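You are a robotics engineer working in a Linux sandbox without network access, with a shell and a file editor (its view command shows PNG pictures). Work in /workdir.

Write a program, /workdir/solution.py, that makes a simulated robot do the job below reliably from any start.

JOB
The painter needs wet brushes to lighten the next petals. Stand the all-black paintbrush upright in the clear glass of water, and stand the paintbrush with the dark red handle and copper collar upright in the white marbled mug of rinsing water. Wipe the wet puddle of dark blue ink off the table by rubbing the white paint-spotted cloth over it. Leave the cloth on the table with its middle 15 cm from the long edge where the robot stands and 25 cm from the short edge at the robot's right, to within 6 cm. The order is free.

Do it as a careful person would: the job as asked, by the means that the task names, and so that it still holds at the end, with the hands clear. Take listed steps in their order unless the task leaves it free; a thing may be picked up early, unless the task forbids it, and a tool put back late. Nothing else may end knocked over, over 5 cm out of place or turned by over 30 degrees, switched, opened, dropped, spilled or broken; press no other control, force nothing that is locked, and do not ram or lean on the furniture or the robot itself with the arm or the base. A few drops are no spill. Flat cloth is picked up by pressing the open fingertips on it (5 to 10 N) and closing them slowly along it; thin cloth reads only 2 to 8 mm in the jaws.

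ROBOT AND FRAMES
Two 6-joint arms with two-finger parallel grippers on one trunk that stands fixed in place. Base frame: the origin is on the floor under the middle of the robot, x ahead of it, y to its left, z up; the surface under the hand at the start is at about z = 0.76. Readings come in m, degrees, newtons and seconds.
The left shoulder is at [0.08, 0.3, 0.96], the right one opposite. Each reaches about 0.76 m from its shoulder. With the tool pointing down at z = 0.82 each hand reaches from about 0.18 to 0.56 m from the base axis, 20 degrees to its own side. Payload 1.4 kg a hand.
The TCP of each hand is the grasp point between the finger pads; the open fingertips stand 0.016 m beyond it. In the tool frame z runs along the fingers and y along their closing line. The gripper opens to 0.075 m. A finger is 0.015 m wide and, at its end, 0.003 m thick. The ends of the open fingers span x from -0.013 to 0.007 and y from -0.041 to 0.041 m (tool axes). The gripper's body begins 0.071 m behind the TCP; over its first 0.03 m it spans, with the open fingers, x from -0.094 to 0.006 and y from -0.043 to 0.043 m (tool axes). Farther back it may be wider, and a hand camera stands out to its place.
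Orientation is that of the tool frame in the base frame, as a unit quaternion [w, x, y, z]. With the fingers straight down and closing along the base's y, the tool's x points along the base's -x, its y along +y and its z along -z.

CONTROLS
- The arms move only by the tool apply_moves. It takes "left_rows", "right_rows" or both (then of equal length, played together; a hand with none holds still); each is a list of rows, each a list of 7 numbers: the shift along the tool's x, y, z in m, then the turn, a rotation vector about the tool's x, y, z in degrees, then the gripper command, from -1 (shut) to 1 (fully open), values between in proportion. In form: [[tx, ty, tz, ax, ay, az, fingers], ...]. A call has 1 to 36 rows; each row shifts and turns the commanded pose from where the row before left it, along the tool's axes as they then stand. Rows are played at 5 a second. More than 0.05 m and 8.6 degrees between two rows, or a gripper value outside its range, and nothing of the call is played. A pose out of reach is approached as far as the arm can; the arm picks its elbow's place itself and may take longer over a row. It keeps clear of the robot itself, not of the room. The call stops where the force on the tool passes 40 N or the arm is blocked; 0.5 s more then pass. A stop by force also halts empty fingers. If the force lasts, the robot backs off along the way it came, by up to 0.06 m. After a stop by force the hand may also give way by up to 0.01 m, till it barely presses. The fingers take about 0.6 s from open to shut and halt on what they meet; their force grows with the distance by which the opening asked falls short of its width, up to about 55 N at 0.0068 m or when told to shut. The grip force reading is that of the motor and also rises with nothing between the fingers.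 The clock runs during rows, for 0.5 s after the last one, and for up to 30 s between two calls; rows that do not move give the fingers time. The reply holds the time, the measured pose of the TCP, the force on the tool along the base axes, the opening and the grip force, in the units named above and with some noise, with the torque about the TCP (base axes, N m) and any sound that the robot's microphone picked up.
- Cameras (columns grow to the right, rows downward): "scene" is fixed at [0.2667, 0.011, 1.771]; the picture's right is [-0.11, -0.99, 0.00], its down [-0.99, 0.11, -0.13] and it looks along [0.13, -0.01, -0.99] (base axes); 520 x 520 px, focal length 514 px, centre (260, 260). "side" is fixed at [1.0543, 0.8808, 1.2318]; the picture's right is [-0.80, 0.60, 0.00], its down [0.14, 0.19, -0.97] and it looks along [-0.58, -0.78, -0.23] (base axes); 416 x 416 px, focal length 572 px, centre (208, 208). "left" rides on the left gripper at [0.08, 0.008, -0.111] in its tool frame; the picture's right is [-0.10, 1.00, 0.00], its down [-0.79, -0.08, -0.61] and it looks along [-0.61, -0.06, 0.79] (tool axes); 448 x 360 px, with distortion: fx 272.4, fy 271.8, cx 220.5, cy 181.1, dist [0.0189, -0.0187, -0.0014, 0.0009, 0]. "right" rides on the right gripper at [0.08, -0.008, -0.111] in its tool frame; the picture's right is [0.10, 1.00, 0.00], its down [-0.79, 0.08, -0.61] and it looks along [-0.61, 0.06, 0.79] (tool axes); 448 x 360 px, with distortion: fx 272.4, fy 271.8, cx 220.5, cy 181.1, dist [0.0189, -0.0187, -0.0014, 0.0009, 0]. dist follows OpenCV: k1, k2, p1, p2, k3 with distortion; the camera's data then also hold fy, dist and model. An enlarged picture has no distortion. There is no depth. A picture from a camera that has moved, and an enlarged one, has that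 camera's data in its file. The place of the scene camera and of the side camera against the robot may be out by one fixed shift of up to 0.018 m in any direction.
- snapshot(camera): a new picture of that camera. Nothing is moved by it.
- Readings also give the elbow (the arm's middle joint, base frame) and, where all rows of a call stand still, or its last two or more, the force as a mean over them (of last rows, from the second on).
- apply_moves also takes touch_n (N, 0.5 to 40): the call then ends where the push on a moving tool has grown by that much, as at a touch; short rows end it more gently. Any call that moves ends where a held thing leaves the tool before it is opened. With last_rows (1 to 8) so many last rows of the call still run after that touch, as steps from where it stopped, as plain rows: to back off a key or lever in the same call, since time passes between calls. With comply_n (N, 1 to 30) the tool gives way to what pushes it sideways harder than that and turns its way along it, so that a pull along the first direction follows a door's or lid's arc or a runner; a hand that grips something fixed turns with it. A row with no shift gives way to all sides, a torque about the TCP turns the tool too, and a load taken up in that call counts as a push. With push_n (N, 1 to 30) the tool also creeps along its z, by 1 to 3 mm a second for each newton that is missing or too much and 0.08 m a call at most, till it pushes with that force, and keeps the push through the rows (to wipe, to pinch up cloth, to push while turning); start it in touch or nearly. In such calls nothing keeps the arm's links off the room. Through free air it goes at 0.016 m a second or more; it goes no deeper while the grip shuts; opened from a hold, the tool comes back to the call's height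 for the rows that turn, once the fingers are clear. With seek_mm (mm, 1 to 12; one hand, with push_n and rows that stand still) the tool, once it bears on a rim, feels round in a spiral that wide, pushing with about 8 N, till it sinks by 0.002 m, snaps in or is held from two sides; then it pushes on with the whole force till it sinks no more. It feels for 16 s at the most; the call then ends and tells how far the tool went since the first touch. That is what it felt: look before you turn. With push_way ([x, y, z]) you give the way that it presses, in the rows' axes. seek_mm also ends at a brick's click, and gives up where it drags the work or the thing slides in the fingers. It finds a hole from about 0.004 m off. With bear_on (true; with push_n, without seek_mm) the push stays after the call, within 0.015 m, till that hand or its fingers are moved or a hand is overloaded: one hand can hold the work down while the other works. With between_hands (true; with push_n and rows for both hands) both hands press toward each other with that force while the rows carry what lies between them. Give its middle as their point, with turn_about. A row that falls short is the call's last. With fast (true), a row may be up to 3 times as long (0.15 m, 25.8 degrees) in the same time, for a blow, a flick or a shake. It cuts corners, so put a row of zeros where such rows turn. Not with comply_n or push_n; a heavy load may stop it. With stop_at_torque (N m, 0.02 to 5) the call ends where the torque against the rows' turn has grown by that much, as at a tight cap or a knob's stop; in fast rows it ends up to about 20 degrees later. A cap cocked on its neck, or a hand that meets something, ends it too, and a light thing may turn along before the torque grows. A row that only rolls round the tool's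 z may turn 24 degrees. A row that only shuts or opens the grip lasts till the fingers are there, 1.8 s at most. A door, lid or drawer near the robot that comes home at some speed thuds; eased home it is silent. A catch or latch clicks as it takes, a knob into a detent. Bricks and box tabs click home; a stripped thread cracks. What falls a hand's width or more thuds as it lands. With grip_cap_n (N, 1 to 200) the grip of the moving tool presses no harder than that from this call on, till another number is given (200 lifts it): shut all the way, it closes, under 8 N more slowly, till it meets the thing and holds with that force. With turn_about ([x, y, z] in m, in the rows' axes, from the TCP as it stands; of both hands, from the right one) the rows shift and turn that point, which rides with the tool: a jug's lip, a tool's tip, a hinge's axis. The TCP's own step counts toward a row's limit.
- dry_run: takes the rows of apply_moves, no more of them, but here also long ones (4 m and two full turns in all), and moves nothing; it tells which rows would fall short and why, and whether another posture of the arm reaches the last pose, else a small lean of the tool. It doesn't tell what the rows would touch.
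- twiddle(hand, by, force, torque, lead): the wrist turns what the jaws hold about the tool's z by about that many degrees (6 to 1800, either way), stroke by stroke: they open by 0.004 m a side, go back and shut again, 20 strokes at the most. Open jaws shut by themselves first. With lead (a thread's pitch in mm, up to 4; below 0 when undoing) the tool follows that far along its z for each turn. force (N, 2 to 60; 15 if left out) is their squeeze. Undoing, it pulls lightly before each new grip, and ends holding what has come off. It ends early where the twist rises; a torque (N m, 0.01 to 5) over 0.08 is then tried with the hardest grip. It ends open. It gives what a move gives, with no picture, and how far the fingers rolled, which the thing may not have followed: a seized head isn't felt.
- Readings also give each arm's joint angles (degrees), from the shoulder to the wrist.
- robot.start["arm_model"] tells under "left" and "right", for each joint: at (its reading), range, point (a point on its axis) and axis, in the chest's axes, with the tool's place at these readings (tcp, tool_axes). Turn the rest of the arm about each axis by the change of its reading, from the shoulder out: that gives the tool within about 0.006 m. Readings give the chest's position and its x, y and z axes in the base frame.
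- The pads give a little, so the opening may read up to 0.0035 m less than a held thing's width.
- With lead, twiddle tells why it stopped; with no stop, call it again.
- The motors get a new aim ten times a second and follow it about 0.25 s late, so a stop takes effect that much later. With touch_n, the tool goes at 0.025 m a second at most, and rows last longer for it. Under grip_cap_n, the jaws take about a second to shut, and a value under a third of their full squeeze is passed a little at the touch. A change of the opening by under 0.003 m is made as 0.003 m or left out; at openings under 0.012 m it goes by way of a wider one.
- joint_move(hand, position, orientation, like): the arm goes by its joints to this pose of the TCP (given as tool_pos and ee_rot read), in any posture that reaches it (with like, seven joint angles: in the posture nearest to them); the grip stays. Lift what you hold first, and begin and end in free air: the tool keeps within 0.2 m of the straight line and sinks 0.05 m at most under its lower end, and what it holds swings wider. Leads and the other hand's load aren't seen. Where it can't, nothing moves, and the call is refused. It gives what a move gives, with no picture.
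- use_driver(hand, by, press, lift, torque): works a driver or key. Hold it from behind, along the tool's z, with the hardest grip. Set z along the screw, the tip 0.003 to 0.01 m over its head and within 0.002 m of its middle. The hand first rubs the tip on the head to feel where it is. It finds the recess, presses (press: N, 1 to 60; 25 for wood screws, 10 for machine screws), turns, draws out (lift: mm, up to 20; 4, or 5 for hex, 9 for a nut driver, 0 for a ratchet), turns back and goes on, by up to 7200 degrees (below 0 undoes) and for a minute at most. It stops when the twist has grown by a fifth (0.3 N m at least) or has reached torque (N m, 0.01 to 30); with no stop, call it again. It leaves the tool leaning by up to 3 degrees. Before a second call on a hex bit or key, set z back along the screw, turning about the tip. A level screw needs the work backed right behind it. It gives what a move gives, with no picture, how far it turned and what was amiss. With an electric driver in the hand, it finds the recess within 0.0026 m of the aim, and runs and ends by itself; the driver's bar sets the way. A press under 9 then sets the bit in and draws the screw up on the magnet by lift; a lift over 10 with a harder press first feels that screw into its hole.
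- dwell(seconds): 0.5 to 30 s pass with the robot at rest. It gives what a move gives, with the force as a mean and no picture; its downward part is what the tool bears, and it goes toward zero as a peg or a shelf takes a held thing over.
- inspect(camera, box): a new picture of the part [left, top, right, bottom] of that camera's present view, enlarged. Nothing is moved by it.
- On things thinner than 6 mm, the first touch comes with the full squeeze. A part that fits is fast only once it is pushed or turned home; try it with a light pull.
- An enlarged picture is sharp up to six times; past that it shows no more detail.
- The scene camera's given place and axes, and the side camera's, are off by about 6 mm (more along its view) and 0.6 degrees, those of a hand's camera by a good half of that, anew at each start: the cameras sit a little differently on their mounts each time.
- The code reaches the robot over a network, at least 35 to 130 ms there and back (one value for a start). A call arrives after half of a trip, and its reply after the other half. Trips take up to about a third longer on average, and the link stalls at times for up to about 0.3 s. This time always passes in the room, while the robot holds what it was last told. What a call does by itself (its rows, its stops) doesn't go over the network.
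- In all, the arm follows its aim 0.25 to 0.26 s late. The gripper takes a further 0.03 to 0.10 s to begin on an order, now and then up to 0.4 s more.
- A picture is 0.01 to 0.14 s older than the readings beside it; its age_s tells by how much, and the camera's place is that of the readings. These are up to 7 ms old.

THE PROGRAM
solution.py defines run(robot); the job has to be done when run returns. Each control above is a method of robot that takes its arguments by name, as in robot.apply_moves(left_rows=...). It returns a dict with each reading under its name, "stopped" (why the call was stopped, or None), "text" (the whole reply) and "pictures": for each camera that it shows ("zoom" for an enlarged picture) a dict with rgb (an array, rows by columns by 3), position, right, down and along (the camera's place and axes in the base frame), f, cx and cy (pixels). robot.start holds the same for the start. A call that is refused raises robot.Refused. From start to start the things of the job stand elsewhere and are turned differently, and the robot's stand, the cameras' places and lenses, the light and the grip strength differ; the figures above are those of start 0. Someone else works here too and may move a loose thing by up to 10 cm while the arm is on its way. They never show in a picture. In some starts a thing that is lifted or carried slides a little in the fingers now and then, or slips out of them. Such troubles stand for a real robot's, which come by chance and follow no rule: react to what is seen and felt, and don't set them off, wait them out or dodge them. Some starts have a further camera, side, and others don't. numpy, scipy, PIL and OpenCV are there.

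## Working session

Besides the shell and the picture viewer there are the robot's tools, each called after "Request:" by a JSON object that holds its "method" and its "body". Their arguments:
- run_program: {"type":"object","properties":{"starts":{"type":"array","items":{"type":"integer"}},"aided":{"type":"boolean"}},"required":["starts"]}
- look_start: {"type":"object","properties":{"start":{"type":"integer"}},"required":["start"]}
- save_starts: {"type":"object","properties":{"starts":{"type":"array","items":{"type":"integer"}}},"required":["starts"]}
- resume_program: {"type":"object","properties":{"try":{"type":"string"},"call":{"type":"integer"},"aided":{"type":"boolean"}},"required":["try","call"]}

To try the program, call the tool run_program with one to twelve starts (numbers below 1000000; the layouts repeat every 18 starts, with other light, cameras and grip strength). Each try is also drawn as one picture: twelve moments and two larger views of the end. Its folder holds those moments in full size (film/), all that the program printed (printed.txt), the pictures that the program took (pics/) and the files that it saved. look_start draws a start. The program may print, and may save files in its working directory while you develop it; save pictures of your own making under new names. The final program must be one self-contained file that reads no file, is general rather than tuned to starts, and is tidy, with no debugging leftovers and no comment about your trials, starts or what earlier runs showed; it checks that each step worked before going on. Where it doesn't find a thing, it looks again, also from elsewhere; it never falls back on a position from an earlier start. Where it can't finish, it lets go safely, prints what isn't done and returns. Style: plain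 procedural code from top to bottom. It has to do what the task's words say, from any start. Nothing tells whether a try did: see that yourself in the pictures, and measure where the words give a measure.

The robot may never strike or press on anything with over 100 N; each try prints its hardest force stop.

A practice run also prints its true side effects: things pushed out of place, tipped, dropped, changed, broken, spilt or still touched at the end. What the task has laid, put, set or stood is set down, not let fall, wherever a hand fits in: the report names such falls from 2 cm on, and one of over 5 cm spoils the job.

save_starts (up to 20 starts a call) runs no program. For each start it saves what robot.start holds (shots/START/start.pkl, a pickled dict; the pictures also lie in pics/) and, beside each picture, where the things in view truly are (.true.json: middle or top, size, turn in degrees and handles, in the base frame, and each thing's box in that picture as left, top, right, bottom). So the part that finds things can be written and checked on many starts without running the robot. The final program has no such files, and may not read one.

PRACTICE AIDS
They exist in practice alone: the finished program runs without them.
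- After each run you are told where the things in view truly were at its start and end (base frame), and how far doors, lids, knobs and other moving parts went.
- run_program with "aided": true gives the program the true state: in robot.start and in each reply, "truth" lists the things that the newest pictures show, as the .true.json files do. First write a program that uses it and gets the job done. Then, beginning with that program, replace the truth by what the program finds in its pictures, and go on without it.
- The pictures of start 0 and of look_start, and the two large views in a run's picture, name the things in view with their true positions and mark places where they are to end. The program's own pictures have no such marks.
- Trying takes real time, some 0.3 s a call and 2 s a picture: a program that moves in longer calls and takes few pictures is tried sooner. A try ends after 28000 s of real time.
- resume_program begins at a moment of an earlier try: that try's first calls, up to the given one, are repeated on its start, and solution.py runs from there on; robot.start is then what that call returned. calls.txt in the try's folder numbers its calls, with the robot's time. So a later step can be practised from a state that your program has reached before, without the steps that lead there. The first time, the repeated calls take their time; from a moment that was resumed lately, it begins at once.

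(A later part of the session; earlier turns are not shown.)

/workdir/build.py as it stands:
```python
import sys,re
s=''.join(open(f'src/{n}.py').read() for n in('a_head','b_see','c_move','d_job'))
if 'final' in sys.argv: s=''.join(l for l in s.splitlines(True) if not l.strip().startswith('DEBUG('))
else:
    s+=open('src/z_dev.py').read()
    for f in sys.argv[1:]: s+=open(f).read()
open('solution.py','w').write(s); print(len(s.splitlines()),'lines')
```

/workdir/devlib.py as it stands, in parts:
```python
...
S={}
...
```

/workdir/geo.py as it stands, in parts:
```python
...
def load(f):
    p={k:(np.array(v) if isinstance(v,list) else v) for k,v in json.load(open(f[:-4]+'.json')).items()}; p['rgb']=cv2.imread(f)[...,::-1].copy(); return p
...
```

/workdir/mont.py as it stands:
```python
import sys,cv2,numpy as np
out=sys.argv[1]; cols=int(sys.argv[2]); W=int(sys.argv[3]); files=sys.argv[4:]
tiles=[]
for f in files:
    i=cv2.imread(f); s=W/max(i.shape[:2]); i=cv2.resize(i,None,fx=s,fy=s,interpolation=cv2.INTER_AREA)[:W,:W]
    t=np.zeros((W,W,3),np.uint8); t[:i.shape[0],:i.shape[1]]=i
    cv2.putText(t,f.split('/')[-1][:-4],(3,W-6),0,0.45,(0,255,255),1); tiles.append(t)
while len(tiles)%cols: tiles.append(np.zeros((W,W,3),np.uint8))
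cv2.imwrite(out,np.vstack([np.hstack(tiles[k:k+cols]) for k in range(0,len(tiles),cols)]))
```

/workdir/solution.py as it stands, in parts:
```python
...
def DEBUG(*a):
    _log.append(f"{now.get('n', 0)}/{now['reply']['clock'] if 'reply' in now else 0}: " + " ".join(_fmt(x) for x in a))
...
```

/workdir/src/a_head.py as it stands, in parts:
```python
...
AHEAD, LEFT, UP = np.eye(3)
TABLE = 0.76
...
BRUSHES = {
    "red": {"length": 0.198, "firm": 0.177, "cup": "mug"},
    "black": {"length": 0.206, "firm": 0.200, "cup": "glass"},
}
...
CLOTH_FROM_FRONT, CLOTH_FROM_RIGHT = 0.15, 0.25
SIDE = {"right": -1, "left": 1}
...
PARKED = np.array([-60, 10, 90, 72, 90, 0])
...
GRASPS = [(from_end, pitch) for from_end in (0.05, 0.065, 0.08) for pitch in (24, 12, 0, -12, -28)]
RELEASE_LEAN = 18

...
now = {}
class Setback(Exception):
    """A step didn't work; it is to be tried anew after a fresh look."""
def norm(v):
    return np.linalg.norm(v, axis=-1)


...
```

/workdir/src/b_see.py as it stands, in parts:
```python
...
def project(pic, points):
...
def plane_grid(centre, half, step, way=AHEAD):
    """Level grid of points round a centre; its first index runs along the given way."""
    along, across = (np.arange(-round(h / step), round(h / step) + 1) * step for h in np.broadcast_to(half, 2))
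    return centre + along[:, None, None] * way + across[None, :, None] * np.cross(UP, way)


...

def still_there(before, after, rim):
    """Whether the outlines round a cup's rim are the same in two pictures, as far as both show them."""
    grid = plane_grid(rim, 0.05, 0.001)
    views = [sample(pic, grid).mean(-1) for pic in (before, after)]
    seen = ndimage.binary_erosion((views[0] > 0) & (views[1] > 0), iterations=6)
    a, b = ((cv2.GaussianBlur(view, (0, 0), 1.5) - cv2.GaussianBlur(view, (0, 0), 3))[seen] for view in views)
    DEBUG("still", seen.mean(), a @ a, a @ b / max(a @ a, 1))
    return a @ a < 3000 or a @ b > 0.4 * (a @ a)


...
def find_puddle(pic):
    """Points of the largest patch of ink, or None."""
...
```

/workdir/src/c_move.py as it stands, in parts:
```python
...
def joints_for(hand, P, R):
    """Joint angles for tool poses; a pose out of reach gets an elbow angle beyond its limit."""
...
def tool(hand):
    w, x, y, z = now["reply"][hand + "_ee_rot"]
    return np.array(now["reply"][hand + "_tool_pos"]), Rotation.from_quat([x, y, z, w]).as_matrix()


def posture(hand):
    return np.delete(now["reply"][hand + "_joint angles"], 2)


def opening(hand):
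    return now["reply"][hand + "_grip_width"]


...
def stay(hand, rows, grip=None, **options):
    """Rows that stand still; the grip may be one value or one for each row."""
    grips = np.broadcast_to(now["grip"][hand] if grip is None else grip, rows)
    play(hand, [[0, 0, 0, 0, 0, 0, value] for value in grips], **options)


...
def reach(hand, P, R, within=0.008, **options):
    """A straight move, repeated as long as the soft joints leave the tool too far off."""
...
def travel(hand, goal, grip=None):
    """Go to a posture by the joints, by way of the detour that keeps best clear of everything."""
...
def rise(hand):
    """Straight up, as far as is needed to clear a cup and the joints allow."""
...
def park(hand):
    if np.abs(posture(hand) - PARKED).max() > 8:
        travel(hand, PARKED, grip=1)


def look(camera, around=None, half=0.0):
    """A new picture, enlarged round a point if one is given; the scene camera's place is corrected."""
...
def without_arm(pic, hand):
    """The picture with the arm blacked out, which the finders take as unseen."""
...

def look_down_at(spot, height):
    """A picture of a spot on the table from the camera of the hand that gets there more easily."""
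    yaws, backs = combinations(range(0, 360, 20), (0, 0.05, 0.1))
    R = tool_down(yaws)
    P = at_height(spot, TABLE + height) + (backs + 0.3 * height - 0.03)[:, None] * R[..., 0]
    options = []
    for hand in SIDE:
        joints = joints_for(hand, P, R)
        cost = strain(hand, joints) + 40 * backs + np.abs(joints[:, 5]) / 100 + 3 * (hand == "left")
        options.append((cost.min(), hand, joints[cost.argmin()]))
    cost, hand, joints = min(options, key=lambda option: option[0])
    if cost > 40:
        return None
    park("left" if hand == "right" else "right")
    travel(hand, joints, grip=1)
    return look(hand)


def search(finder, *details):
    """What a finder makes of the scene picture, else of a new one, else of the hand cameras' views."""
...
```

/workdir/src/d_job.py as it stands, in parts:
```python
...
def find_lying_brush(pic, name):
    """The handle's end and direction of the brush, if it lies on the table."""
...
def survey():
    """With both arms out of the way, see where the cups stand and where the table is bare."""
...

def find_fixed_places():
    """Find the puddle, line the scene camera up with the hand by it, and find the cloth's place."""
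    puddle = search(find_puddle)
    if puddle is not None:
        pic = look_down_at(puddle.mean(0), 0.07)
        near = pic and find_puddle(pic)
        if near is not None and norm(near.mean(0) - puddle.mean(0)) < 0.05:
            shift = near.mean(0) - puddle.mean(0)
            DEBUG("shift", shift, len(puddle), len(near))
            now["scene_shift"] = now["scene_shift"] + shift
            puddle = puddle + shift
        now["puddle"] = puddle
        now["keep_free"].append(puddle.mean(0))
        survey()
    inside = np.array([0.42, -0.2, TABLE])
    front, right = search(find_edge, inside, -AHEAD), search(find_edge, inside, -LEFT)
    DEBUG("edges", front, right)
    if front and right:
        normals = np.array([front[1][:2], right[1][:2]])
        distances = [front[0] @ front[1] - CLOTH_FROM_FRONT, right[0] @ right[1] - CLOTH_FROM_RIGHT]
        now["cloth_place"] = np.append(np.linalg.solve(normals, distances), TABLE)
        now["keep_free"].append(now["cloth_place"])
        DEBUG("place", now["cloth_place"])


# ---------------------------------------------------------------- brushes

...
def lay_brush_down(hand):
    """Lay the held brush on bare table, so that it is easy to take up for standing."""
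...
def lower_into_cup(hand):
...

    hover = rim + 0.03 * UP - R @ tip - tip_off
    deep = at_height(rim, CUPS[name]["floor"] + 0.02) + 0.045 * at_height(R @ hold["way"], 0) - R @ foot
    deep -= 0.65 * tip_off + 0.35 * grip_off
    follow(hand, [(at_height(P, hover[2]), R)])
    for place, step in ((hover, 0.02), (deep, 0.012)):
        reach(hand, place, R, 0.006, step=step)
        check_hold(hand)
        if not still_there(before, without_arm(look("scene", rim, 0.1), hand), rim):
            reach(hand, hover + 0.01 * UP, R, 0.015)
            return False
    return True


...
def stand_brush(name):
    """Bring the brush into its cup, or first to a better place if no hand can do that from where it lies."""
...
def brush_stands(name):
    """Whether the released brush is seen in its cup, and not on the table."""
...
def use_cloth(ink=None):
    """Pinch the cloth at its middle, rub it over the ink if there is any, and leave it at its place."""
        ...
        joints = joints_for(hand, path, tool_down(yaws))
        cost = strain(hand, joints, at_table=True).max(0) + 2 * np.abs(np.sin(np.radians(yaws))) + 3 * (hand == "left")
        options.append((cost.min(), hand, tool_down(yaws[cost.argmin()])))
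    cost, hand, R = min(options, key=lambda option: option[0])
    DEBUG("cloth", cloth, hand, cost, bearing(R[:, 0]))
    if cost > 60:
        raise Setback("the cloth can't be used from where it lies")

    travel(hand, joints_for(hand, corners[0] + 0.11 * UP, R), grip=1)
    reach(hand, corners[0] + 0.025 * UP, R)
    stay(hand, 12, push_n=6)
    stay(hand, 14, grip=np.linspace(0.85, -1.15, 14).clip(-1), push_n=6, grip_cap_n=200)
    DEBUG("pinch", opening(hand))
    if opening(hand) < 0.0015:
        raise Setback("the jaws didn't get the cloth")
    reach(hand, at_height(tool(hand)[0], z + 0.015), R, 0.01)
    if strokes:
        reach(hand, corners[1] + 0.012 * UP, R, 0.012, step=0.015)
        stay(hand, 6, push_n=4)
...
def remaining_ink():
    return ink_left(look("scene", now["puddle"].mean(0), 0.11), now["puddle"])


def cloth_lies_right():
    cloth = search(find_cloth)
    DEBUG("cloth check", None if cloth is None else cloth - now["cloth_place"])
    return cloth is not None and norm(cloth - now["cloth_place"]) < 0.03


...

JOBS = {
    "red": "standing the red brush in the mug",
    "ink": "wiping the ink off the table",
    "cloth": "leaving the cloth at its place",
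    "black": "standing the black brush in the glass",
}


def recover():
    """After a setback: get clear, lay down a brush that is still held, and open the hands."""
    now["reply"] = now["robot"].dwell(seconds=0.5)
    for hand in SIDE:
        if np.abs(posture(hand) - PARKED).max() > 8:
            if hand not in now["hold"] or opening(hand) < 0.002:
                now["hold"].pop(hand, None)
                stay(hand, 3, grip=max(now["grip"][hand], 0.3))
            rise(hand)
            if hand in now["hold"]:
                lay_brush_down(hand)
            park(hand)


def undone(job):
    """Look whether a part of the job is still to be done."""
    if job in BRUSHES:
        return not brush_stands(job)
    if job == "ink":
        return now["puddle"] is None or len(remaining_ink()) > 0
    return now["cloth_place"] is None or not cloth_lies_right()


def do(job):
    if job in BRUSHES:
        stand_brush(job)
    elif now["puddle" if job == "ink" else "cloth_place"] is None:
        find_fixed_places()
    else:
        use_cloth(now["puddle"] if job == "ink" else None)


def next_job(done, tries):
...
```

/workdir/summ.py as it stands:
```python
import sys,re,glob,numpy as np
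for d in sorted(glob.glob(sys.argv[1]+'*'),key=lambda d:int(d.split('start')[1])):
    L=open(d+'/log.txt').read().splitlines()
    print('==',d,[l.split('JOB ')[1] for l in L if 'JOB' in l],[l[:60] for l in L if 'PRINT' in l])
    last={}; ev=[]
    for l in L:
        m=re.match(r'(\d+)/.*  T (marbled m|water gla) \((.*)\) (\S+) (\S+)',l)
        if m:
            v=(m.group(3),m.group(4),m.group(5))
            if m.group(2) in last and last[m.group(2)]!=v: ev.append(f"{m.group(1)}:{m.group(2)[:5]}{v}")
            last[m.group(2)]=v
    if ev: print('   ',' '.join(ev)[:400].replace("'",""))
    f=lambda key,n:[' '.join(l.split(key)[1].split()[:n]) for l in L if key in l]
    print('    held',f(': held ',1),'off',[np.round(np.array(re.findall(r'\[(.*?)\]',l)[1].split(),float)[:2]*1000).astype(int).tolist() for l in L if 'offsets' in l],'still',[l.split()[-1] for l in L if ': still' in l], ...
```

```bash
cd /workdir && python3 - <<'E'
p='src/a_head.py'; s=open(p).read()
s=s.replace('RELEASE_LEAN = 18','RELEASE_LEAN = 15')
open(p,'w').write(s)

p='src/b_see.py'; s=open(p).read()
s=s.replace('''def still_there(before, after, rim):
    """Whether the outlines round a cup's rim are the same in two pictures, as far as both show them."""
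    grid = plane_grid(rim, 0.05, 0.001)''','''def still_there(before, after, middle, half):
    """Whether the outlines round a point are the same in two pictures, as far as both show them."""
    grid = plane_grid(middle, half, 0.001)''')
open(p,'w').write(s)

p='src/c_move.py'; s=open(p).read()
s=s.replace('''def look_down_at(spot, height):''','''def without_fingers(pic, hand):
    """A hand camera's picture with its own open gripper blacked out."""
    rgb = np.maximum(pic["rgb"], 1)
    height, width = rgb.shape[:2]
    P, R = tool(hand)
    for side, border in ((-1, 0), (1, width)):
        u, v = project(pic, P + R @ [0.004, 0.033 * side, 0.02])
        corners = [(u, v), (u + 20 * side, v), (border, v + height / 4), (border, height), (u, height)]
        cv2.fillPoly(rgb, [np.array(corners, np.int32)], (0, 0, 0))
    rgb[int(0.72 * height):] = 0
    return dict(pic, rgb=rgb)


def look_down_at(spot, height):''')
s=s.replace('''    travel(hand, joints, grip=1)
    return look(hand)''','''    travel(hand, joints, grip=1)
    return without_fingers(look(hand), hand)''')
open(p,'w').write(s)

p='src/d_job.py'; s=open(p).read()
s=s.replace('''hand), rim):
            reach(hand, hover + 0.01''','''hand), rim, 0.05):
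            reach(hand, hover + 0.01''')
old=s[s.index('def find_fixed_places'):s.index('# ---------------------------------------------------------------- brushes')]
new='''def locate_puddle():
    """Find the puddle, and line the scene camera up with the hand by it."""
    puddle = search(find_puddle)
    if puddle is None:
        raise Setback("the puddle isn't found")
    pic = look_down_at(puddle.mean(0), 0.07)
    near = pic and find_puddle(pic)
    if near is not None and norm(near.mean(0) - puddle.mean(0)) < 0.05:
        now["scene_shift"] = near.mean(0) - puddle.mean(0)
        DEBUG("shift", now["scene_shift"], len(puddle), len(near))
    now["puddle"] = puddle + now["scene_shift"]
    now["keep_free"].append(now["puddle"].mean(0))


def locate_cloth_place():
    """Measure the cloth's place off the table's front and right edges."""
    inside = np.array([0.42, -0.2, TABLE])
    front, right = search(find_edge, inside, -AHEAD), search(find_edge, inside, -LEFT)
    DEBUG("edges", front, right)
    if front is None or right is None:
        raise Setback("the table's edges aren't found")
    normals = np.array([front[1][:2], right[1][:2]])
    distances = [front[0] @ front[1] - CLOTH_FROM_FRONT, right[0] @ right[1] - CLOTH_FROM_RIGHT]
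    now["cloth_place"] = np.append(np.linalg.solve(normals, distances), TABLE)
    now["keep_free"].append(now["cloth_place"])
    DEBUG("place", now["cloth_place"])


'''
s=s.replace(old,new)
s=s.replace('''    travel(hand, joints_for(hand, corners[0] + 0.11 * UP, R), grip=1)
    reach(hand, corners[0] + 0.025 * UP, R)
''','''    before = look("scene", cloth, 0.16)
    travel(hand, joints_for(hand, corners[0] + 0.11 * UP, R), grip=1)
    reach(hand, corners[0] + 0.025 * UP, R)
    if not still_there(before, without_arm(look("scene", cloth, 0.16), hand), cloth, 0.11):
        raise Setback("the cloth isn't where it was seen")
''')
old=s[s.index('JOBS = {'):]
new='''JOBS = {
    "puddle": "finding the puddle",
    "cloth_place": "finding the cloth's place",
    "red": "standing the red brush in the mug",
    "ink": "wiping the ink off the table",
    "cloth": "leaving the cloth at its place",
    "black": "standing the black brush in the glass",
}


def recover():
    """Get clear of whatever the hands were at, lay down a brush that is still held, and park the arms."""
    now["reply"] = now["robot"].dwell(seconds=0.5)
    for hand in SIDE:
        if np.abs(posture(hand) - PARKED).max() > 8:
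            if hand not in now["hold"] or opening(hand) < 0.002:
                now["hold"].pop(hand, None)
                stay(hand, 3, grip=max(now["grip"][hand], 0.3))
            rise(hand)
            if hand in now["hold"]:
                lay_brush_down(hand)
            park(hand)


def is_done(job):
    if job in BRUSHES:
        return brush_stands(job)
    if job == "ink":
        return now["puddle"] is not None and len(remaining_ink()) == 0
    if job == "cloth":
        return now["cloth_place"] is not None and cloth_lies_right()
    return now[job] is not None


def do(job):
    if job == "puddle":
        locate_puddle()
    elif job == "cloth_place":
        locate_cloth_place()
    elif job in BRUSHES:
        stand_brush(job)
    else:
        use_cloth(now["puddle"] if job == "ink" else None)


def in_cloths_way(name):
    brush = find_lying_brush(now["whole"]["scene"], name)
    if brush is None:
        return False
    shaft = brush[0] + np.linspace(0, BRUSHES[name]["length"], 20)[:, None] * brush[1]
    return any(norm(shaft - place).min() < 0.135 for place in now["keep_free"])


def next_job(done, tries):
    """The first part that is still to be done; when none is, the finished ones are looked at once more."""
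    for job in sorted(JOBS, key=lambda job: job in done):
        if is_done(job):
            done.add(job)
            continue
        done.discard(job)
        if tries[job] < MOST_TRIES and now[NEEDS.get(job, "robot")] is not None:
            if job in NEEDS and tries["black"] < MOST_TRIES and in_cloths_way("black"):
                return "black"
            return job
    return None


def run(robot):
    now.update(robot=robot, reply=robot.start, grip={"right": 1, "left": 1}, hold={}, whole={}, cups={}, standing={},
               released=set(), keep_free=[], scene_shift=np.zeros(3), puddle=None, cloth=None, cloth_place=None)
    tries, done = dict.fromkeys(JOBS, 0), set()
    for _ in range(MOST_TRIES * len(JOBS) + 10):
        try:
            recover()
            survey()
            job = next_job(done, tries)
            if job is None:
                break
            tries[job] += 1
            DEBUG("JOB", job)
            do(job)
        except (Setback, robot.Refused) as trouble:
            print(trouble)
    for job in JOBS:
        if job not in done:
            print("Not done:", JOBS[job])
'''
new=new.replace('''}


def recover''','''}
NEEDS = {"ink": "puddle", "cloth": "cloth_place"}
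MOST_TRIES = 6


def recover''',1)
new=new.replace('''        if tries[job] < MOST_TRIES and now[NEEDS.get(job, "robot")] is not None:
            if job in NEEDS and tries["black"] < MOST_TRIES and in_cloths_way("black"):
                return "black"
            return job
''','''        if tries[job] >= MOST_TRIES or (job in NEEDS and NEEDS[job] not in done):
            continue
        if job in NEEDS and tries["black"] < MOST_TRIES and in_cloths_way("black"):
            return "black"
        return job
''')
s=s.replace(old,new)
open(p,'w').write(s)
E
python3 build.py && cat > tmp/t.py <<'E'
import sys,json; sys.path.insert(0,'.')
from solution import *
import solution as S
from geo import load
import glob
out=[]
for f in ['runs/011_start6/pics/013_right.png','runs/011_start6/pics/104_right.png','runs/011_start6/pics/109_left.png']:
    p=load(f); h='left' if 'left' in f else 'right'
    s=1 if h=='left' else -1
    C=np.array([[-0.10*s,1,0],[-0.79,-0.08*s,-0.61],[-0.61,-0.06*s,0.79]])
    R=np.array([p['right'],p['down'],p['along']]).T@C
    P=p['position']-R@[0.08,0.008*s,-0.111]
    S.tool=lambda hand:(P,R)
    q=without_fingers(p,h); m=q['rgb'].max(-1)==0
    im=p['rgb'].copy(); im[m,0]=160; out.append(im)
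cv2.imwrite('tmp/m.png',np.hstack(out)[...,::-1])
E
python3 tmp/t.py
```

```text
1226 lines
```

View /workdir/tmp/m.png

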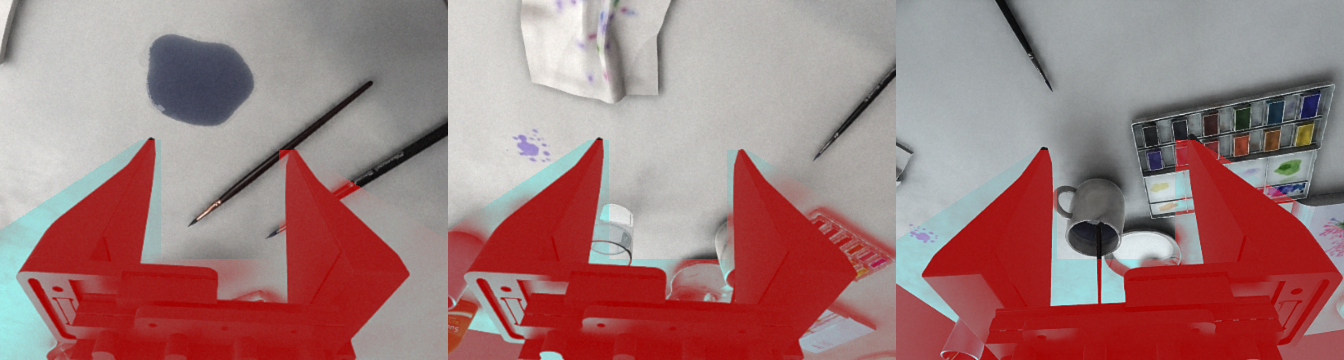

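```bash
cd /workdir && sed -i 's/0.033 \* side, 0.02\]/0.033 * side, 0.023]/' src/c_move.py && python3 build.py
```

```text
1226 lines
```

Request:
{"method": "run_program", "body": {"starts": [101,202,303,404,505,606,707,808]}}

```text
start 101: the program ran to its end; ended at 232 s after 125 calls; force stops 0; side effects: none; picture: runs/016_start101/film.png
truly, at the start (base frame, m): black round brush middle [0.376, 0.12, 0.764], turned -90.0 degrees; water glass middle [0.681, -0.07, 0.806], turned -84.0 degrees; dark red round brush middle [0.421, 0.05, 0.764], turned -90.0 degrees; marbled mug middle [0.653, 0.066, 0.807], turned -79.0 degrees; blotting cloth middle [0.413, -0.222, 0.763], its own corners [[0.321, -0.143, 0.763], [0.334, -0.31, 0.763], [0.5, -0.299, 0.766], [0.488, -0.133, 0.763]], 100% lying open; white table top [0.775, 0.3, 0.76], turned -90.0 degrees; brush tuft middle [0.476, 0.12, 0.764], turned to -0.0 degrees (shut 0.0, open 75.0); blue grey paint pan middle [0.594, 0.25, 0.766], turned -101.0 degrees; burnt sienna paint pan middle [0.601, 0.288, 0.766], turned -101.0 degrees; lamp black paint pan middle [0.587, 0.212, 0.766], turned -101.0 degrees; sap green paint pan middle [0.608, 0.326, 0.766], turned -101.0 degrees; turquoise paint pan middle [0.616, 0.364, 0.766], turned -101.0 degrees; folding palette middle [0.624, 0.303, 0.766], turned -101.0 degrees; rose paint pan middle [0.632, 0.243, 0.766], turned -101.0 degrees; scarlet paint pan middle [0.64, 0.281, 0.766], turned -101.0 degrees; ultramarine paint pan middle [0.623, 0.401, 0.766], turned -101.0 degrees
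truly, at the end (base frame, m): black round brush middle [0.711, -0.09, 0.859], turned 108.0 degrees; water glass middle [0.681, -0.07, 0.806], turned -84.0 degrees; dark red round brush middle [0.664, 0.106, 0.853], turned 138.0 degrees; marbled mug middle [0.653, 0.066, 0.807], turned -79.0 degrees; blotting cloth middle [0.42, -0.211, 0.768], its own corners [[0.33, -0.135, 0.764], [0.352, -0.29, 0.763], [0.515, -0.272, 0.765], [0.475, -0.136, 0.763]], 83% lying open; white table top [0.775, 0.3, 0.76], turned -90.0 degrees
truly, parts that move: brush tuft turns from 0 (shut) to 75 (open) degrees: -0 at the start, -0 to -0 on the way, -0 at the end; brush tuft turns from 0 (shut) to 75 (open) degrees: 0 at the start, 0 to 0 on the way, 0 at the end; brush tuft turns from 0 (shut) to 75 (open) degrees: -0 at the start, -0 to -0 on the way, -0 at the end; brush tuft turns from 0 (shut) to 75 (open) degrees: -0 at the start, -0 to -0 on the way, -0 at the end; brush tuft turns from 0 (shut) to 75 (open) degrees: -0 at the start, -0 to -0 on the way, -0 at the end; brush tuft turns from 0 (shut) to 75 (open) degrees: 0.1 at the start, 0.1 to 0.1 on the way, 0.1 at the end; brush tuft turns from 0 (shut) to 75 (open) degrees: 0.1 at the start, 0.1 to 0.1 on the way, 0.1 at the end; brush tuft turns from 0 (shut) to 75 (open) degrees: 0.1 at the start, 0.1 to 0.1 on the way, 0.1 at the end

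start 202: the program ran to its end; ended at 275 s after 151 calls; force stops 0; side effects: none; picture: runs/016_start202/film.png
truly, at the start (base frame, m): black round brush middle [0.326, 0.17, 0.764], turned -90.0 degrees; water glass middle [0.597, -0.078, 0.806], turned 112.0 degrees; dark red round brush middle [0.371, 0.1, 0.764], turned -90.0 degrees; marbled mug middle [0.531, 0.137, 0.807], turned 73.0 degrees; blotting cloth middle [0.363, -0.172, 0.763], its own corners [[0.271, -0.093, 0.763], [0.284, -0.26, 0.763], [0.45, -0.249, 0.766], [0.438, -0.083, 0.763]], 100% lying open; white table top [0.725, 0.35, 0.76], turned -90.0 degrees; brush tuft middle [0.426, 0.17, 0.764], turned to -0.0 degrees (shut 0.0, open 75.0); lamp black paint pan middle [0.537, 0.262, 0.766], turned -101.0 degrees; blue grey paint pan middle [0.544, 0.3, 0.766], turned -101.0 degrees; burnt sienna paint pan middle [0.551, 0.338, 0.766], turned -101.0 degrees; sap green paint pan middle [0.558, 0.376, 0.766], turned -101.0 degrees; violet paint pan middle [0.575, 0.255, 0.766], turned -101.0 degrees; rose paint pan middle [0.582, 0.293, 0.766], turned -101.0 degrees; folding palette middle [0.574, 0.353, 0.766], turned -101.0 degrees; scarlet paint pan middle [0.59, 0.331, 0.766], turned -101.0 degrees; turquoise paint pan middle [0.566, 0.414, 0.766], turned -101.0 degrees
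truly, at the end (base frame, m): black round brush middle [0.623, -0.103, 0.859], turned 112.0 degrees; water glass middle [0.597, -0.078, 0.806], turned 112.0 degrees; dark red round brush middle [0.544, 0.144, 0.853], turned 124.0 degrees; marbled mug middle [0.531, 0.137, 0.807], turned 73.0 degrees; blotting cloth middle [0.382, -0.15, 0.766], its own corners [[0.292, -0.074, 0.771], [0.315, -0.236, 0.763], [0.479, -0.216, 0.766], [0.424, -0.061, 0.763]], 91% lying open; white table top [0.725, 0.35, 0.76], turned -90.0 degrees; eraser middle [0.58, 0.62, 0.766], turned -20.0 degrees; ultramarine paint pan middle [0.573, 0.451, 0.766], turned -101.0 degrees; turquoise paint pan middle [0.566, 0.414, 0.766], turned -101.0 degrees; sap green paint pan middle [0.558, 0.376, 0.766], turned -101.0 degrees
truly, parts that move: brush tuft turns from 0 (shut) to 75 (open) degrees: -0 at the start, -0.3 to -0 on the way, -0.3 at the end; brush tuft turns from 0 (shut) to 75 (open) degrees: 0 at the start, 0 to 0 on the way, 0 at the end; brush tuft turns from 0 (shut) to 75 (open) degrees: -0 at the start, -0 to -0 on the way, -0 at the end; brush tuft turns from 0 (shut) to 75 (open) degrees: -0 at the start, -0 to -0 on the way, -0 at the end; brush tuft turns from 0 (shut) to 75 (open) degrees: -0 at the start, -0 to -0 on the way, -0 at the end; brush tuft turns from 0 (shut) to 75 (open) degrees: -0 at the start, -0 to -0 on the way, -0 at the end; brush tuft turns from 0 (shut) to 75 (open) degrees: 0 at the start, 0 to 0 on the way, 0 at the end; brush tuft turns from 0 (shut) to 75 (open) degrees: 0 at the start, 0 to 0 on the way, 0 at the end
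the black brush lies out of reach
the black brush lies out of reach
the black brush lies out of reach
the black brush lies out of reach
the black brush lies out of reach
Not done: standing the black brush in the glass

start 303: the program ran to its end; ended at 226 s after 128 calls; force stops 0; side effects: none; picture: runs/016_start303/film.png
truly, at the start (base frame, m): black round brush middle [0.276, 0.07, 0.764], turned -90.0 degrees; water glass middle [0.523, -0.243, 0.806], turned 90.0 degrees; dark red round brush middle [0.321, 0.0, 0.764], turned -90.0 degrees; marbled mug middle [0.483, 0.067, 0.807], turned -173.0 degrees; blotting cloth middle [0.313, -0.272, 0.763], its own corners [[0.221, -0.193, 0.763], [0.234, -0.36, 0.763], [0.4, -0.349, 0.766], [0.388, -0.183, 0.763]], 100% lying open; white table top [0.675, 0.25, 0.76], turned -90.0 degrees; sap green paint pan middle [0.508, 0.276, 0.766], turned -101.0 degrees; turquoise paint pan middle [0.516, 0.314, 0.766], turned -101.0 degrees; burnt sienna paint pan middle [0.501, 0.238, 0.766], turned -101.0 degrees; ultramarine paint pan middle [0.523, 0.351, 0.766], turned -101.0 degrees; folding palette middle [0.524, 0.253, 0.766], turned -101.0 degrees; blue grey paint pan middle [0.494, 0.2, 0.766], turned -101.0 degrees; orange paint pan middle [0.547, 0.269, 0.766], turned -101.0 degrees; yellow ochre paint pan middle [0.554, 0.306, 0.766], turned -101.0 degrees; scarlet paint pan middle [0.54, 0.231, 0.766], turned -101.0 degrees; lamp black paint pan middle [0.487, 0.162, 0.766], turned -101.0 degrees
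truly, at the end (base frame, m): black round brush middle [0.546, -0.215, 0.859], turned 140.0 degrees; water glass middle [0.523, -0.243, 0.806], turned 90.0 degrees; dark red round brush middle [0.526, 0.077, 0.853], turned 129.0 degrees; marbled mug middle [0.483, 0.067, 0.807], turned -173.0 degrees; blotting cloth middle [0.329, -0.245, 0.771], its own corners [[0.224, -0.192, 0.769], [0.27, -0.309, 0.764], [0.431, -0.293, 0.767], [0.369, -0.174, 0.763]], 65% lying open; white table top [0.675, 0.25, 0.76], turned -90.0 degrees; eraser middle [0.53, 0.52, 0.766], turned -20.0 degrees; ultramarine paint pan middle [0.523, 0.351, 0.766], turned -101.0 degrees
truly, parts that move: brush tuft turns from 0 (shut) to 75 (open) degrees: 0 at the start, 0 to 0 on the way, 0 at the end; brush tuft turns from 0 (shut) to 75 (open) degrees: 0 at the start, 0 to 0 on the way, 0 at the end; brush tuft turns from 0 (shut) to 75 (open) degrees: -0 at the start, -0 to -0 on the way, -0 at the end; brush tuft turns from 0 (shut) to 75 (open) degrees: 0 at the start, 0 to 0 on the way, 0 at the end; brush tuft turns from 0 (shut) to 75 (open) degrees: -0 at the start, -0 to -0 on the way, -0 at the end; brush tuft turns from 0 (shut) to 75 (open) degrees: -0 at the start, -0 to -0 on the way, -0 at the end; palette lid turns from 0 (shut) to 180 (open) degrees: 180 at the start, 180 to 180 on the way, 180 at the end; brush tuft turns from 0 (shut) to 75 (open) degrees: -0 at the start, -0 to -0 on the way, -0 at the end

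start 404: the program ran to its end; ended at 223 s after 126 calls; force stops 0; side effects: none; picture: runs/016_start404/film.png
truly, at the start (base frame, m): black round brush middle [0.326, 0.12, 0.764], turned -90.0 degrees; water glass middle [0.594, -0.149, 0.806], turned -28.0 degrees; dark red round brush middle [0.371, 0.05, 0.764], turned -90.0 degrees; marbled mug middle [0.602, -0.007, 0.807], turned -104.0 degrees; blotting cloth middle [0.363, -0.222, 0.763], its own corners [[0.271, -0.143, 0.763], [0.284, -0.31, 0.763], [0.45, -0.299, 0.766], [0.438, -0.133, 0.763]], 100% lying open; white table top [0.725, 0.3, 0.76], turned -90.0 degrees; burnt sienna paint pan middle [0.551, 0.288, 0.766], turned -101.0 degrees; blue grey paint pan middle [0.544, 0.25, 0.766], turned -101.0 degrees; sap green paint pan middle [0.558, 0.326, 0.766], turned -101.0 degrees; lamp black paint pan middle [0.537, 0.212, 0.766], turned -101.0 degrees; folding palette middle [0.574, 0.303, 0.766], turned -101.0 degrees; turquoise paint pan middle [0.566, 0.364, 0.766], turned -101.0 degrees; brush tuft middle [0.426, 0.12, 0.764], turned to -0.0 degrees (shut 0.0, open 75.0); scarlet paint pan middle [0.59, 0.281, 0.766], turned -101.0 degrees; rose paint pan middle [0.582, 0.243, 0.766], turned -101.0 degrees; orange paint pan middle [0.597, 0.319, 0.766], turned -101.0 degrees
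truly, at the end (base frame, m): black round brush middle [0.622, -0.172, 0.859], turned 55.0 degrees; water glass middle [0.594, -0.149, 0.806], turned -28.0 degrees; dark red round brush middle [0.634, 0.004, 0.853], turned 115.0 degrees; marbled mug middle [0.602, -0.007, 0.807], turned -104.0 degrees; blotting cloth middle [0.378, -0.2, 0.767], its own corners [[0.283, -0.2, 0.763], [0.31, -0.283, 0.763], [0.474, -0.253, 0.766], [0.413, -0.103, 0.763]], 83% lying open; white table top [0.725, 0.3, 0.76], turned -90.0 degrees; eraser middle [0.58, 0.57, 0.766], turned -20.0 degrees
truly, parts that move: brush tuft turns from 0 (shut) to 75 (open) degrees: -0 at the start, -7.8 to 36.8 on the way, -7.8 at the end; brush tuft turns from 0 (shut) to 75 (open) degrees: 0 at the start, 0 to 0 on the way, 0 at the end; brush tuft turns from 0 (shut) to 75 (open) degrees: -0 at the start, -0 to -0 on the way, -0 at the end; brush tuft turns from 0 (shut) to 75 (open) degrees: 0 at the start, 0 to 0 on the way, -0 at the end; brush tuft turns from 0 (shut) to 75 (open) degrees: -0 at the start, -0 to -0 on the way, -0 at the end; brush tuft turns from 0 (shut) to 75 (open) degrees: -0 at the start, -0 to -0 on the way, -0 at the end; brush tuft turns from 0 (shut) to 75 (open) degrees: -0 at the start, -0 to -0 on the way, -0 at the end; brush tuft turns from 0 (shut) to 75 (open) degrees: -0 at the start, -0 to -0 on the way, -0 at the end

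start 505: the program ran to its end; ended at 253 s after 144 calls; force stops 0; side effects: none; picture: runs/016_start505/film.png
truly, at the start (base frame, m): black round brush middle [0.326, 0.07, 0.764], turned -90.0 degrees; water glass middle [0.552, -0.212, 0.806], turned -65.0 degrees; dark red round brush middle [0.371, 0.0, 0.764], turned -90.0 degrees; marbled mug middle [0.604, 0.023, 0.807], turned -80.0 degrees; blotting cloth middle [0.363, -0.272, 0.763], its own corners [[0.271, -0.193, 0.763], [0.284, -0.36, 0.763], [0.45, -0.349, 0.766], [0.438, -0.183, 0.763]], 100% lying open; white table top [0.725, 0.25, 0.76], turned -90.0 degrees; sap green paint pan middle [0.558, 0.276, 0.766], turned -101.0 degrees; burnt sienna paint pan middle [0.551, 0.238, 0.766], turned -101.0 degrees; turquoise paint pan middle [0.566, 0.314, 0.766], turned -101.0 degrees; blue grey paint pan middle [0.544, 0.2, 0.766], turned -101.0 degrees; ultramarine paint pan middle [0.573, 0.351, 0.766], turned -101.0 degrees; folding palette middle [0.574, 0.253, 0.766], turned -101.0 degrees; lamp black paint pan middle [0.537, 0.162, 0.766], turned -101.0 degrees; orange paint pan middle [0.597, 0.269, 0.766], turned -101.0 degrees; scarlet paint pan middle [0.59, 0.231, 0.766], turned -101.0 degrees; yellow ochre paint pan middle [0.604, 0.306, 0.766], turned -101.0 degrees
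truly, at the end (base frame, m): black round brush middle [0.582, -0.233, 0.858], turned 134.0 degrees; water glass middle [0.552, -0.212, 0.806], turned -65.0 degrees; dark red round brush middle [0.629, 0.042, 0.853], turned 124.0 degrees; marbled mug middle [0.604, 0.023, 0.807], turned -80.0 degrees; blotting cloth middle [0.374, -0.274, 0.765], its own corners [[0.28, -0.208, 0.763], [0.304, -0.361, 0.764], [0.467, -0.337, 0.766], [0.423, -0.178, 0.763]], 92% lying open; white table top [0.725, 0.25, 0.76], turned -90.0 degrees; eraser middle [0.58, 0.52, 0.766], turned -20.0 degrees; graphite pencil middle [0.59, 0.595, 0.764], turned 4.0 degrees
truly, parts that move: brush tuft turns from 0 (shut) to 75 (open) degrees: 0 at the start, -0.1 to 12.4 on the way, -0.1 at the end; brush tuft turns from 0 (shut) to 75 (open) degrees: 0 at the start, 0 to 0 on the way, 0 at the end; brush tuft turns from 0 (shut) to 75 (open) degrees: -0 at the start, -0 to -0 on the way, -0 at the end; brush tuft turns from 0 (shut) to 75 (open) degrees: 0 at the start, 0 to 0 on the way, 0 at the end; brush tuft turns from 0 (shut) to 75 (open) degrees: 0 at the start, 0 to 0 on the way, 0 at the end; brush tuft turns from 0 (shut) to 75 (open) degrees: 0 at the start, 0 to 0 on the way, 0 at the end; brush tuft turns from 0 (shut) to 75 (open) degrees: -0.1 at the start, -0.1 to -0.1 on the way, -0.1 at the end; brush tuft turns from 0 (shut) to 75 (open) degrees: -0.1 at the start, -0.1 to -0.1 on the way, -0.1 at the end
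the black brush lies out of reach
the black brush lies out of reach
the black brush lies out of reach
the black brush lies out of reach
the black brush lies out of reach
Not done: standing the black brush in the glass

start 606: the program ran to its end; ended at 238 s after 130 calls; force stops 0; side effects: none; picture: runs/016_start606/film.png
truly, at the start (base frame, m): black round brush middle [0.326, 0.12, 0.764], turned -90.0 degrees; water glass middle [0.58, -0.154, 0.806], turned -123.0 degrees; dark red round brush middle [0.371, 0.05, 0.764], turned -90.0 degrees; marbled mug middle [0.542, 0.077, 0.807], turned -21.0 degrees; blotting cloth middle [0.363, -0.222, 0.763], its own corners [[0.271, -0.143, 0.763], [0.284, -0.31, 0.763], [0.45, -0.299, 0.766], [0.438, -0.133, 0.763]], 100% lying open; white table top [0.725, 0.3, 0.76], turned -90.0 degrees; burnt sienna paint pan middle [0.551, 0.288, 0.766], turned -101.0 degrees; blue grey paint pan middle [0.544, 0.25, 0.766], turned -101.0 degrees; sap green paint pan middle [0.558, 0.326, 0.766], turned -101.0 degrees; lamp black paint pan middle [0.537, 0.212, 0.766], turned -101.0 degrees; turquoise paint pan middle [0.566, 0.364, 0.766], turned -101.0 degrees; folding palette middle [0.574, 0.303, 0.766], turned -101.0 degrees; brush tuft middle [0.426, 0.12, 0.764], turned to -0.0 degrees (shut 0.0, open 75.0); scarlet paint pan middle [0.59, 0.281, 0.766], turned -101.0 degrees; rose paint pan middle [0.582, 0.243, 0.766], turned -101.0 degrees; orange paint pan middle [0.597, 0.319, 0.766], turned -101.0 degrees
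truly, at the end (base frame, m): black round brush middle [0.616, -0.151, 0.858], turned -130.0 degrees; water glass middle [0.58, -0.154, 0.806], turned -123.0 degrees; dark red round brush middle [0.553, 0.094, 0.852], turned 137.0 degrees; marbled mug middle [0.542, 0.077, 0.807], turned -21.0 degrees; blotting cloth middle [0.383, -0.198, 0.766], its own corners [[0.3, -0.109, 0.763], [0.305, -0.276, 0.763], [0.471, -0.269, 0.766], [0.461, -0.14, 0.763]], 90% lying open; white table top [0.725, 0.3, 0.76], turned -90.0 degrees; eraser middle [0.58, 0.57, 0.766], turned -20.0 degrees; graphite pencil middle [0.59, 0.645, 0.764], turned 4.0 degrees; ultramarine paint pan middle [0.573, 0.401, 0.766], turned -101.0 degrees
truly, parts that move: brush tuft turns from 0 (shut) to 75 (open) degrees: -0 at the start, -11.9 to 20.7 on the way, -11.9 at the end; brush tuft turns from 0 (shut) to 75 (open) degrees: 0 at the start, 0 to 0 on the way, 0 at the end; brush tuft turns from 0 (shut) to 75 (open) degrees: -0 at the start, -0 to -0 on the way, -0 at the end; brush tuft turns from 0 (shut) to 75 (open) degrees: 0 at the start, 0 to 0 on the way, 0 at the end; brush tuft turns from 0 (shut) to 75 (open) degrees: -0 at the start, -0 to -0 on the way, -0 at the end; brush tuft turns from 0 (shut) to 75 (open) degrees: -0.1 at the start, -0.1 to -0.1 on the way, -0.1 at the end; brush tuft turns from 0 (shut) to 75 (open) degrees: -0.1 at the start, -0.1 to -0.1 on the way, -0.1 at the end; brush tuft turns from 0 (shut) to 75 (open) degrees: -0.1 at the start, -0.1 to -0.1 on the way, -0.1 at the end

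start 707: the program ran to its end; ended at 240 s after 136 calls; force stops 0; side effects: none; picture: runs/016_start707/film.png
truly, at the start (base frame, m): black round brush middle [0.276, 0.07, 0.764], turned -90.0 degrees; water glass middle [0.51, -0.159, 0.806], turned -172.0 degrees; dark red round brush middle [0.321, 0.0, 0.764], turned -90.0 degrees; marbled mug middle [0.493, 0.022, 0.807], turned 112.0 degrees; blotting cloth middle [0.313, -0.272, 0.763], its own corners [[0.221, -0.193, 0.763], [0.234, -0.36, 0.763], [0.4, -0.349, 0.766], [0.388, -0.183, 0.763]], 100% lying open; white table top [0.675, 0.25, 0.76], turned -90.0 degrees; sap green paint pan middle [0.508, 0.276, 0.766], turned -101.0 degrees; turquoise paint pan middle [0.516, 0.314, 0.766], turned -101.0 degrees; burnt sienna paint pan middle [0.501, 0.238, 0.766], turned -101.0 degrees; ultramarine paint pan middle [0.523, 0.351, 0.766], turned -101.0 degrees; folding palette middle [0.524, 0.253, 0.766], turned -101.0 degrees; blue grey paint pan middle [0.494, 0.2, 0.766], turned -101.0 degrees; orange paint pan middle [0.547, 0.269, 0.766], turned -101.0 degrees; yellow ochre paint pan middle [0.554, 0.306, 0.766], turned -101.0 degrees; scarlet paint pan middle [0.54, 0.231, 0.766], turned -101.0 degrees; lamp black paint pan middle [0.487, 0.162, 0.766], turned -101.0 degrees
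truly, at the end (base frame, m): black round brush middle [0.53, -0.128, 0.859], turned 138.0 degrees; water glass middle [0.51, -0.159, 0.806], turned -172.0 degrees; dark red round brush middle [0.523, 0.018, 0.848], turned 129.0 degrees; marbled mug middle [0.493, 0.022, 0.807], turned 112.0 degrees; blotting cloth middle [0.33, -0.246, 0.769], its own corners [[0.256, -0.158, 0.765], [0.272, -0.319, 0.763], [0.411, -0.321, 0.767], [0.381, -0.172, 0.763]], 72% lying open; white table top [0.675, 0.25, 0.76], turned -90.0 degrees; eraser middle [0.53, 0.52, 0.766], turned -20.0 degrees
truly, parts that move: brush tuft turns from 0 (shut) to 75 (open) degrees: 0 at the start, 0 to 0 on the way, 0 at the end; brush tuft turns from 0 (shut) to 75 (open) degrees: -0 at the start, -0 to -0 on the way, -0 at the end; brush tuft turns from 0 (shut) to 75 (open) degrees: -0 at the start, -0 to -0 on the way, -0 at the end; brush tuft turns from 0 (shut) to 75 (open) degrees: 0 at the start, 0 to 0 on the way, 0 at the end; brush tuft turns from 0 (shut) to 75 (open) degrees: -0 at the start, -0 to -0 on the way, -0 at the end; brush tuft turns from 0 (shut) to 75 (open) degrees: 0.6 at the start, 0.6 to 0.6 on the way, 0.6 at the end; palette lid turns from 0 (shut) to 180 (open) degrees: 180 at the start, 180 to 180 on the way, 180 at the end; brush tuft turns from 0 (shut) to 75 (open) degrees: -0 at the start, -0 to -0 on the way, -0 at the end

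start 808: the program ran to its end; ended at 227 s after 139 calls; force stops 0; side effects: none; picture: runs/016_start808/film.png
truly, at the start (base frame, m): black round brush middle [0.326, 0.12, 0.764], turned -90.0 degrees; water glass middle [0.548, -0.187, 0.806], turned 134.0 degrees; dark red round brush middle [0.371, 0.05, 0.764], turned -90.0 degrees; marbled mug middle [0.592, 0.019, 0.807], turned -40.0 degrees; blotting cloth middle [0.363, -0.222, 0.763], its own corners [[0.271, -0.143, 0.763], [0.284, -0.31, 0.763], [0.45, -0.299, 0.766], [0.438, -0.133, 0.763]], 100% lying open; white table top [0.725, 0.3, 0.76], turned -90.0 degrees; burnt sienna paint pan middle [0.551, 0.288, 0.766], turned -101.0 degrees; blue grey paint pan middle [0.544, 0.25, 0.766], turned -101.0 degrees; sap green paint pan middle [0.558, 0.326, 0.766], turned -101.0 degrees; lamp black paint pan middle [0.537, 0.212, 0.766], turned -101.0 degrees; folding palette middle [0.574, 0.303, 0.766], turned -101.0 degrees; turquoise paint pan middle [0.566, 0.364, 0.766], turned -101.0 degrees; brush tuft middle [0.426, 0.12, 0.764], turned to -0.0 degrees (shut 0.0, open 75.0); scarlet paint pan middle [0.59, 0.281, 0.766], turned -101.0 degrees; rose paint pan middle [0.582, 0.243, 0.766], turned -101.0 degrees; orange paint pan middle [0.597, 0.319, 0.766], turned -101.0 degrees
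truly, at the end (base frame, m): black round brush middle [0.577, -0.208, 0.859], turned 127.0 degrees; water glass middle [0.548, -0.187, 0.806], turned 134.0 degrees; dark red round brush middle [0.608, 0.032, 0.853], turned 129.0 degrees; marbled mug middle [0.592, 0.019, 0.807], turned -39.0 degrees; blotting cloth middle [0.381, -0.206, 0.765], its own corners [[0.291, -0.135, 0.763], [0.316, -0.3, 0.763], [0.475, -0.263, 0.766], [0.432, -0.118, 0.763]], 90% lying open; white table top [0.725, 0.3, 0.76], turned -90.0 degrees; eraser middle [0.58, 0.57, 0.766], turned -20.0 degrees
truly, parts that move: brush tuft turns from 0 (shut) to 75 (open) degrees: -0 at the start, -0 to -0 on the way, -0 at the end; brush tuft turns from 0 (shut) to 75 (open) degrees: 0 at the start, 0 to 0 on the way, 0 at the end; brush tuft turns from 0 (shut) to 75 (open) degrees: -0 at the start, -0 to -0 on the way, -0 at the end; brush tuft turns from 0 (shut) to 75 (open) degrees: -0 at the start, -0 to -0 on the way, -0 at the end; brush tuft turns from 0 (shut) to 75 (open) degrees: -0 at the start, -0 to -0 on the way, -0 at the end; brush tuft turns from 0 (shut) to 75 (open) degrees: -0.1 at the start, -0.1 to -0.1 on the way, -0.1 at the end; brush tuft turns from 0 (shut) to 75 (open) degrees: -0.1 at the start, -0.1 to -0.1 on the way, -0.1 at the end; brush tuft turns from 0 (shut) to 75 (open) degrees: -0.1 at the start, -0.1 to -0.1 on the way, -0.1 at the end
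```

```bash
cd /workdir && python3 summ.py runs/016 | cut -c1-330; for s in 202 505; do grep -e ' line ' -e 'pick plan' runs/016_start$s/log.txt | tail -4 | cut -c1-170; done; python3 mont.py tmp/m.png 4 330 $(for s in 202 505; do ls runs/016_start$s/pics/*_scene.png | tail -1; ls runs/016_start$s/pics/*_zoom.png | tail -7 | head -3; done)
```

```text
== runs/016_start101 ['puddle', 'cloth_place', 'red', 'ink', 'black'] []
    held ['0.9', '0.877'] off [[2, 5], [-11, 9]] still ['0.993', '0.969', '0.796', '1', '1.02'] pinch ['0.0046'] st ['0.999', '1', '0.999'] plan ['22.6', '4.8']
== runs/016_start202 ['puddle', 'cloth_place', 'red', 'ink', 'black', 'black', 'black', 'black', 'black', 'black'] ['129/255.9: PRINT the black brush lies out of reach', '132/260.1: PRINT the black brush lies out of reach', '135/263.1: PRINT the black brush lies out of reach', '139/266.0: PRINT the black brush lies out of reach'
    held ['0.887', '0.841'] off [[-2, 11], [-7, 22]] still ['0.964', '1.37', '0.973', '0.989', '0.947'] pinch ['0.0044'] st ['0.998', '0.998', 'done:'] plan ['12.1', '10.8', '1.05e+03', '1.07e+03', '1.07e+03', '1.05e+03', '1.05e+03']
== runs/016_start303 ['puddle', 'cloth_place', 'red', 'ink', 'black'] []
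    held ['0.905', '0.873'] off [[-3, 7], [2, 15]] still ['0.919', '0.716', '0.78', '1.07', '1.08'] pinch ['0.0065'] st ['0.997', '0.91', '0.996'] plan ['35.2', '39.4']
== runs/016_start404 ['puddle', 'cloth_place', 'red', 'ink', 'black'] []
    held ['0.857', '0.915'] off [[14, 12], [2, 1]] still ['0.935', '0.831', '0.751', '1.02', '1.08'] pinch ['0.0074'] st ['0.998', '1', '0.998'] plan ['12.4', '8.56']
== runs/016_start505 ['puddle', 'cloth_place', 'red', 'ink', 'black', 'black', 'black', 'black', 'black', 'black'] ['125/234.5: PRINT the black brush lies out of reach', '128/238.8: PRINT the black brush lies out of reach', '131/241.8: PRINT the black brush lies out of reach', '134/244.9: PRINT the black brush lies out of reach'
    held ['0.905', '0.882'] off [[-5, -5], [-8, -6]] still ['0.913', '0.676', '0.767', '1.07', '1.09'] pinch ['0.008'] st ['0.999', '0.999', 'done:'] plan ['15.4', '10.5', '206', '213', '205', '207', '205']
== runs/016_start606 ['puddle', 'cloth_place', 'red', 'ink', 'black'] []
    held ['0.909', '0.88'] off [[-5, 3], [-10, 8]] still ['0.945', '0.6', '0.487', '1', '0.989'] pinch ['0.0083'] st ['0.998', '1', '0.998'] plan ['12.2', '9.34']
== runs/016_start707 ['puddle', 'cloth_place', 'red', 'ink', 'black'] []
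    held ['0.894', '0.877'] off [[5, -6], [7, -7]] still ['0.955', '0.821', '0.827', '1.03', '1.04'] pinch ['0.0044'] st ['0.998', '1', '0.998'] plan ['27.8', '37']
== runs/016_start808 ['puddle', 'cloth_place', 'red', 'ink', 'black'] []
    held ['0.9', '0.876'] off [[-7, 3], [-9, 11]] still ['0.909', '0.716', '0.756', '1.06', '0.897'] pinch ['0.0073'] st ['0.998', '0.991', '0.998'] plan ['12.4', '8.75']
142/269.1: line [0.658 -0.072 0.764] 0.201 0.921 0.924 (0.00576 -0.003839) 0.008 (0.008278 0.004222) 0.005775
142/269.1: pick plan black [0.767 -0.131 0.764] 152 1e+03 1.05e+03 right -13.5 24 0.08 lay_brush_down
146/272.1: line [0.658 -0.072 0.764] 0.201 0.926 0.925 (0.004851 -0.004254) 0.008 (0.008278 0.004056) 0.005272
149/272.1: line [0.296 -0.134 0.764] 0.164 1 0.757 (0.007257 0.01885) 0.005 (0.004333 0.004056) 0.01243
134/244.9: pick plan black [0.7 -0.305 0.764] 147 162 207 right 147 -28 0.05 lay_brush_down
137/247.8: line [0.647 -0.271 0.764] 0.2 0.751 0.907 (0.006944 -0.007613) 0.008 (0.0095 0.004389) 0.004134
137/247.8: pick plan black [0.701 -0.307 0.764] 147 160 205 right 150 -28 0.05 lay_brush_down
140/250.8: line [0.646 -0.27 0.764] 0.196 0.777 0.907 (0.00666 -0.006945) 0.007 (0.009556 0.004167) 0.004871
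```

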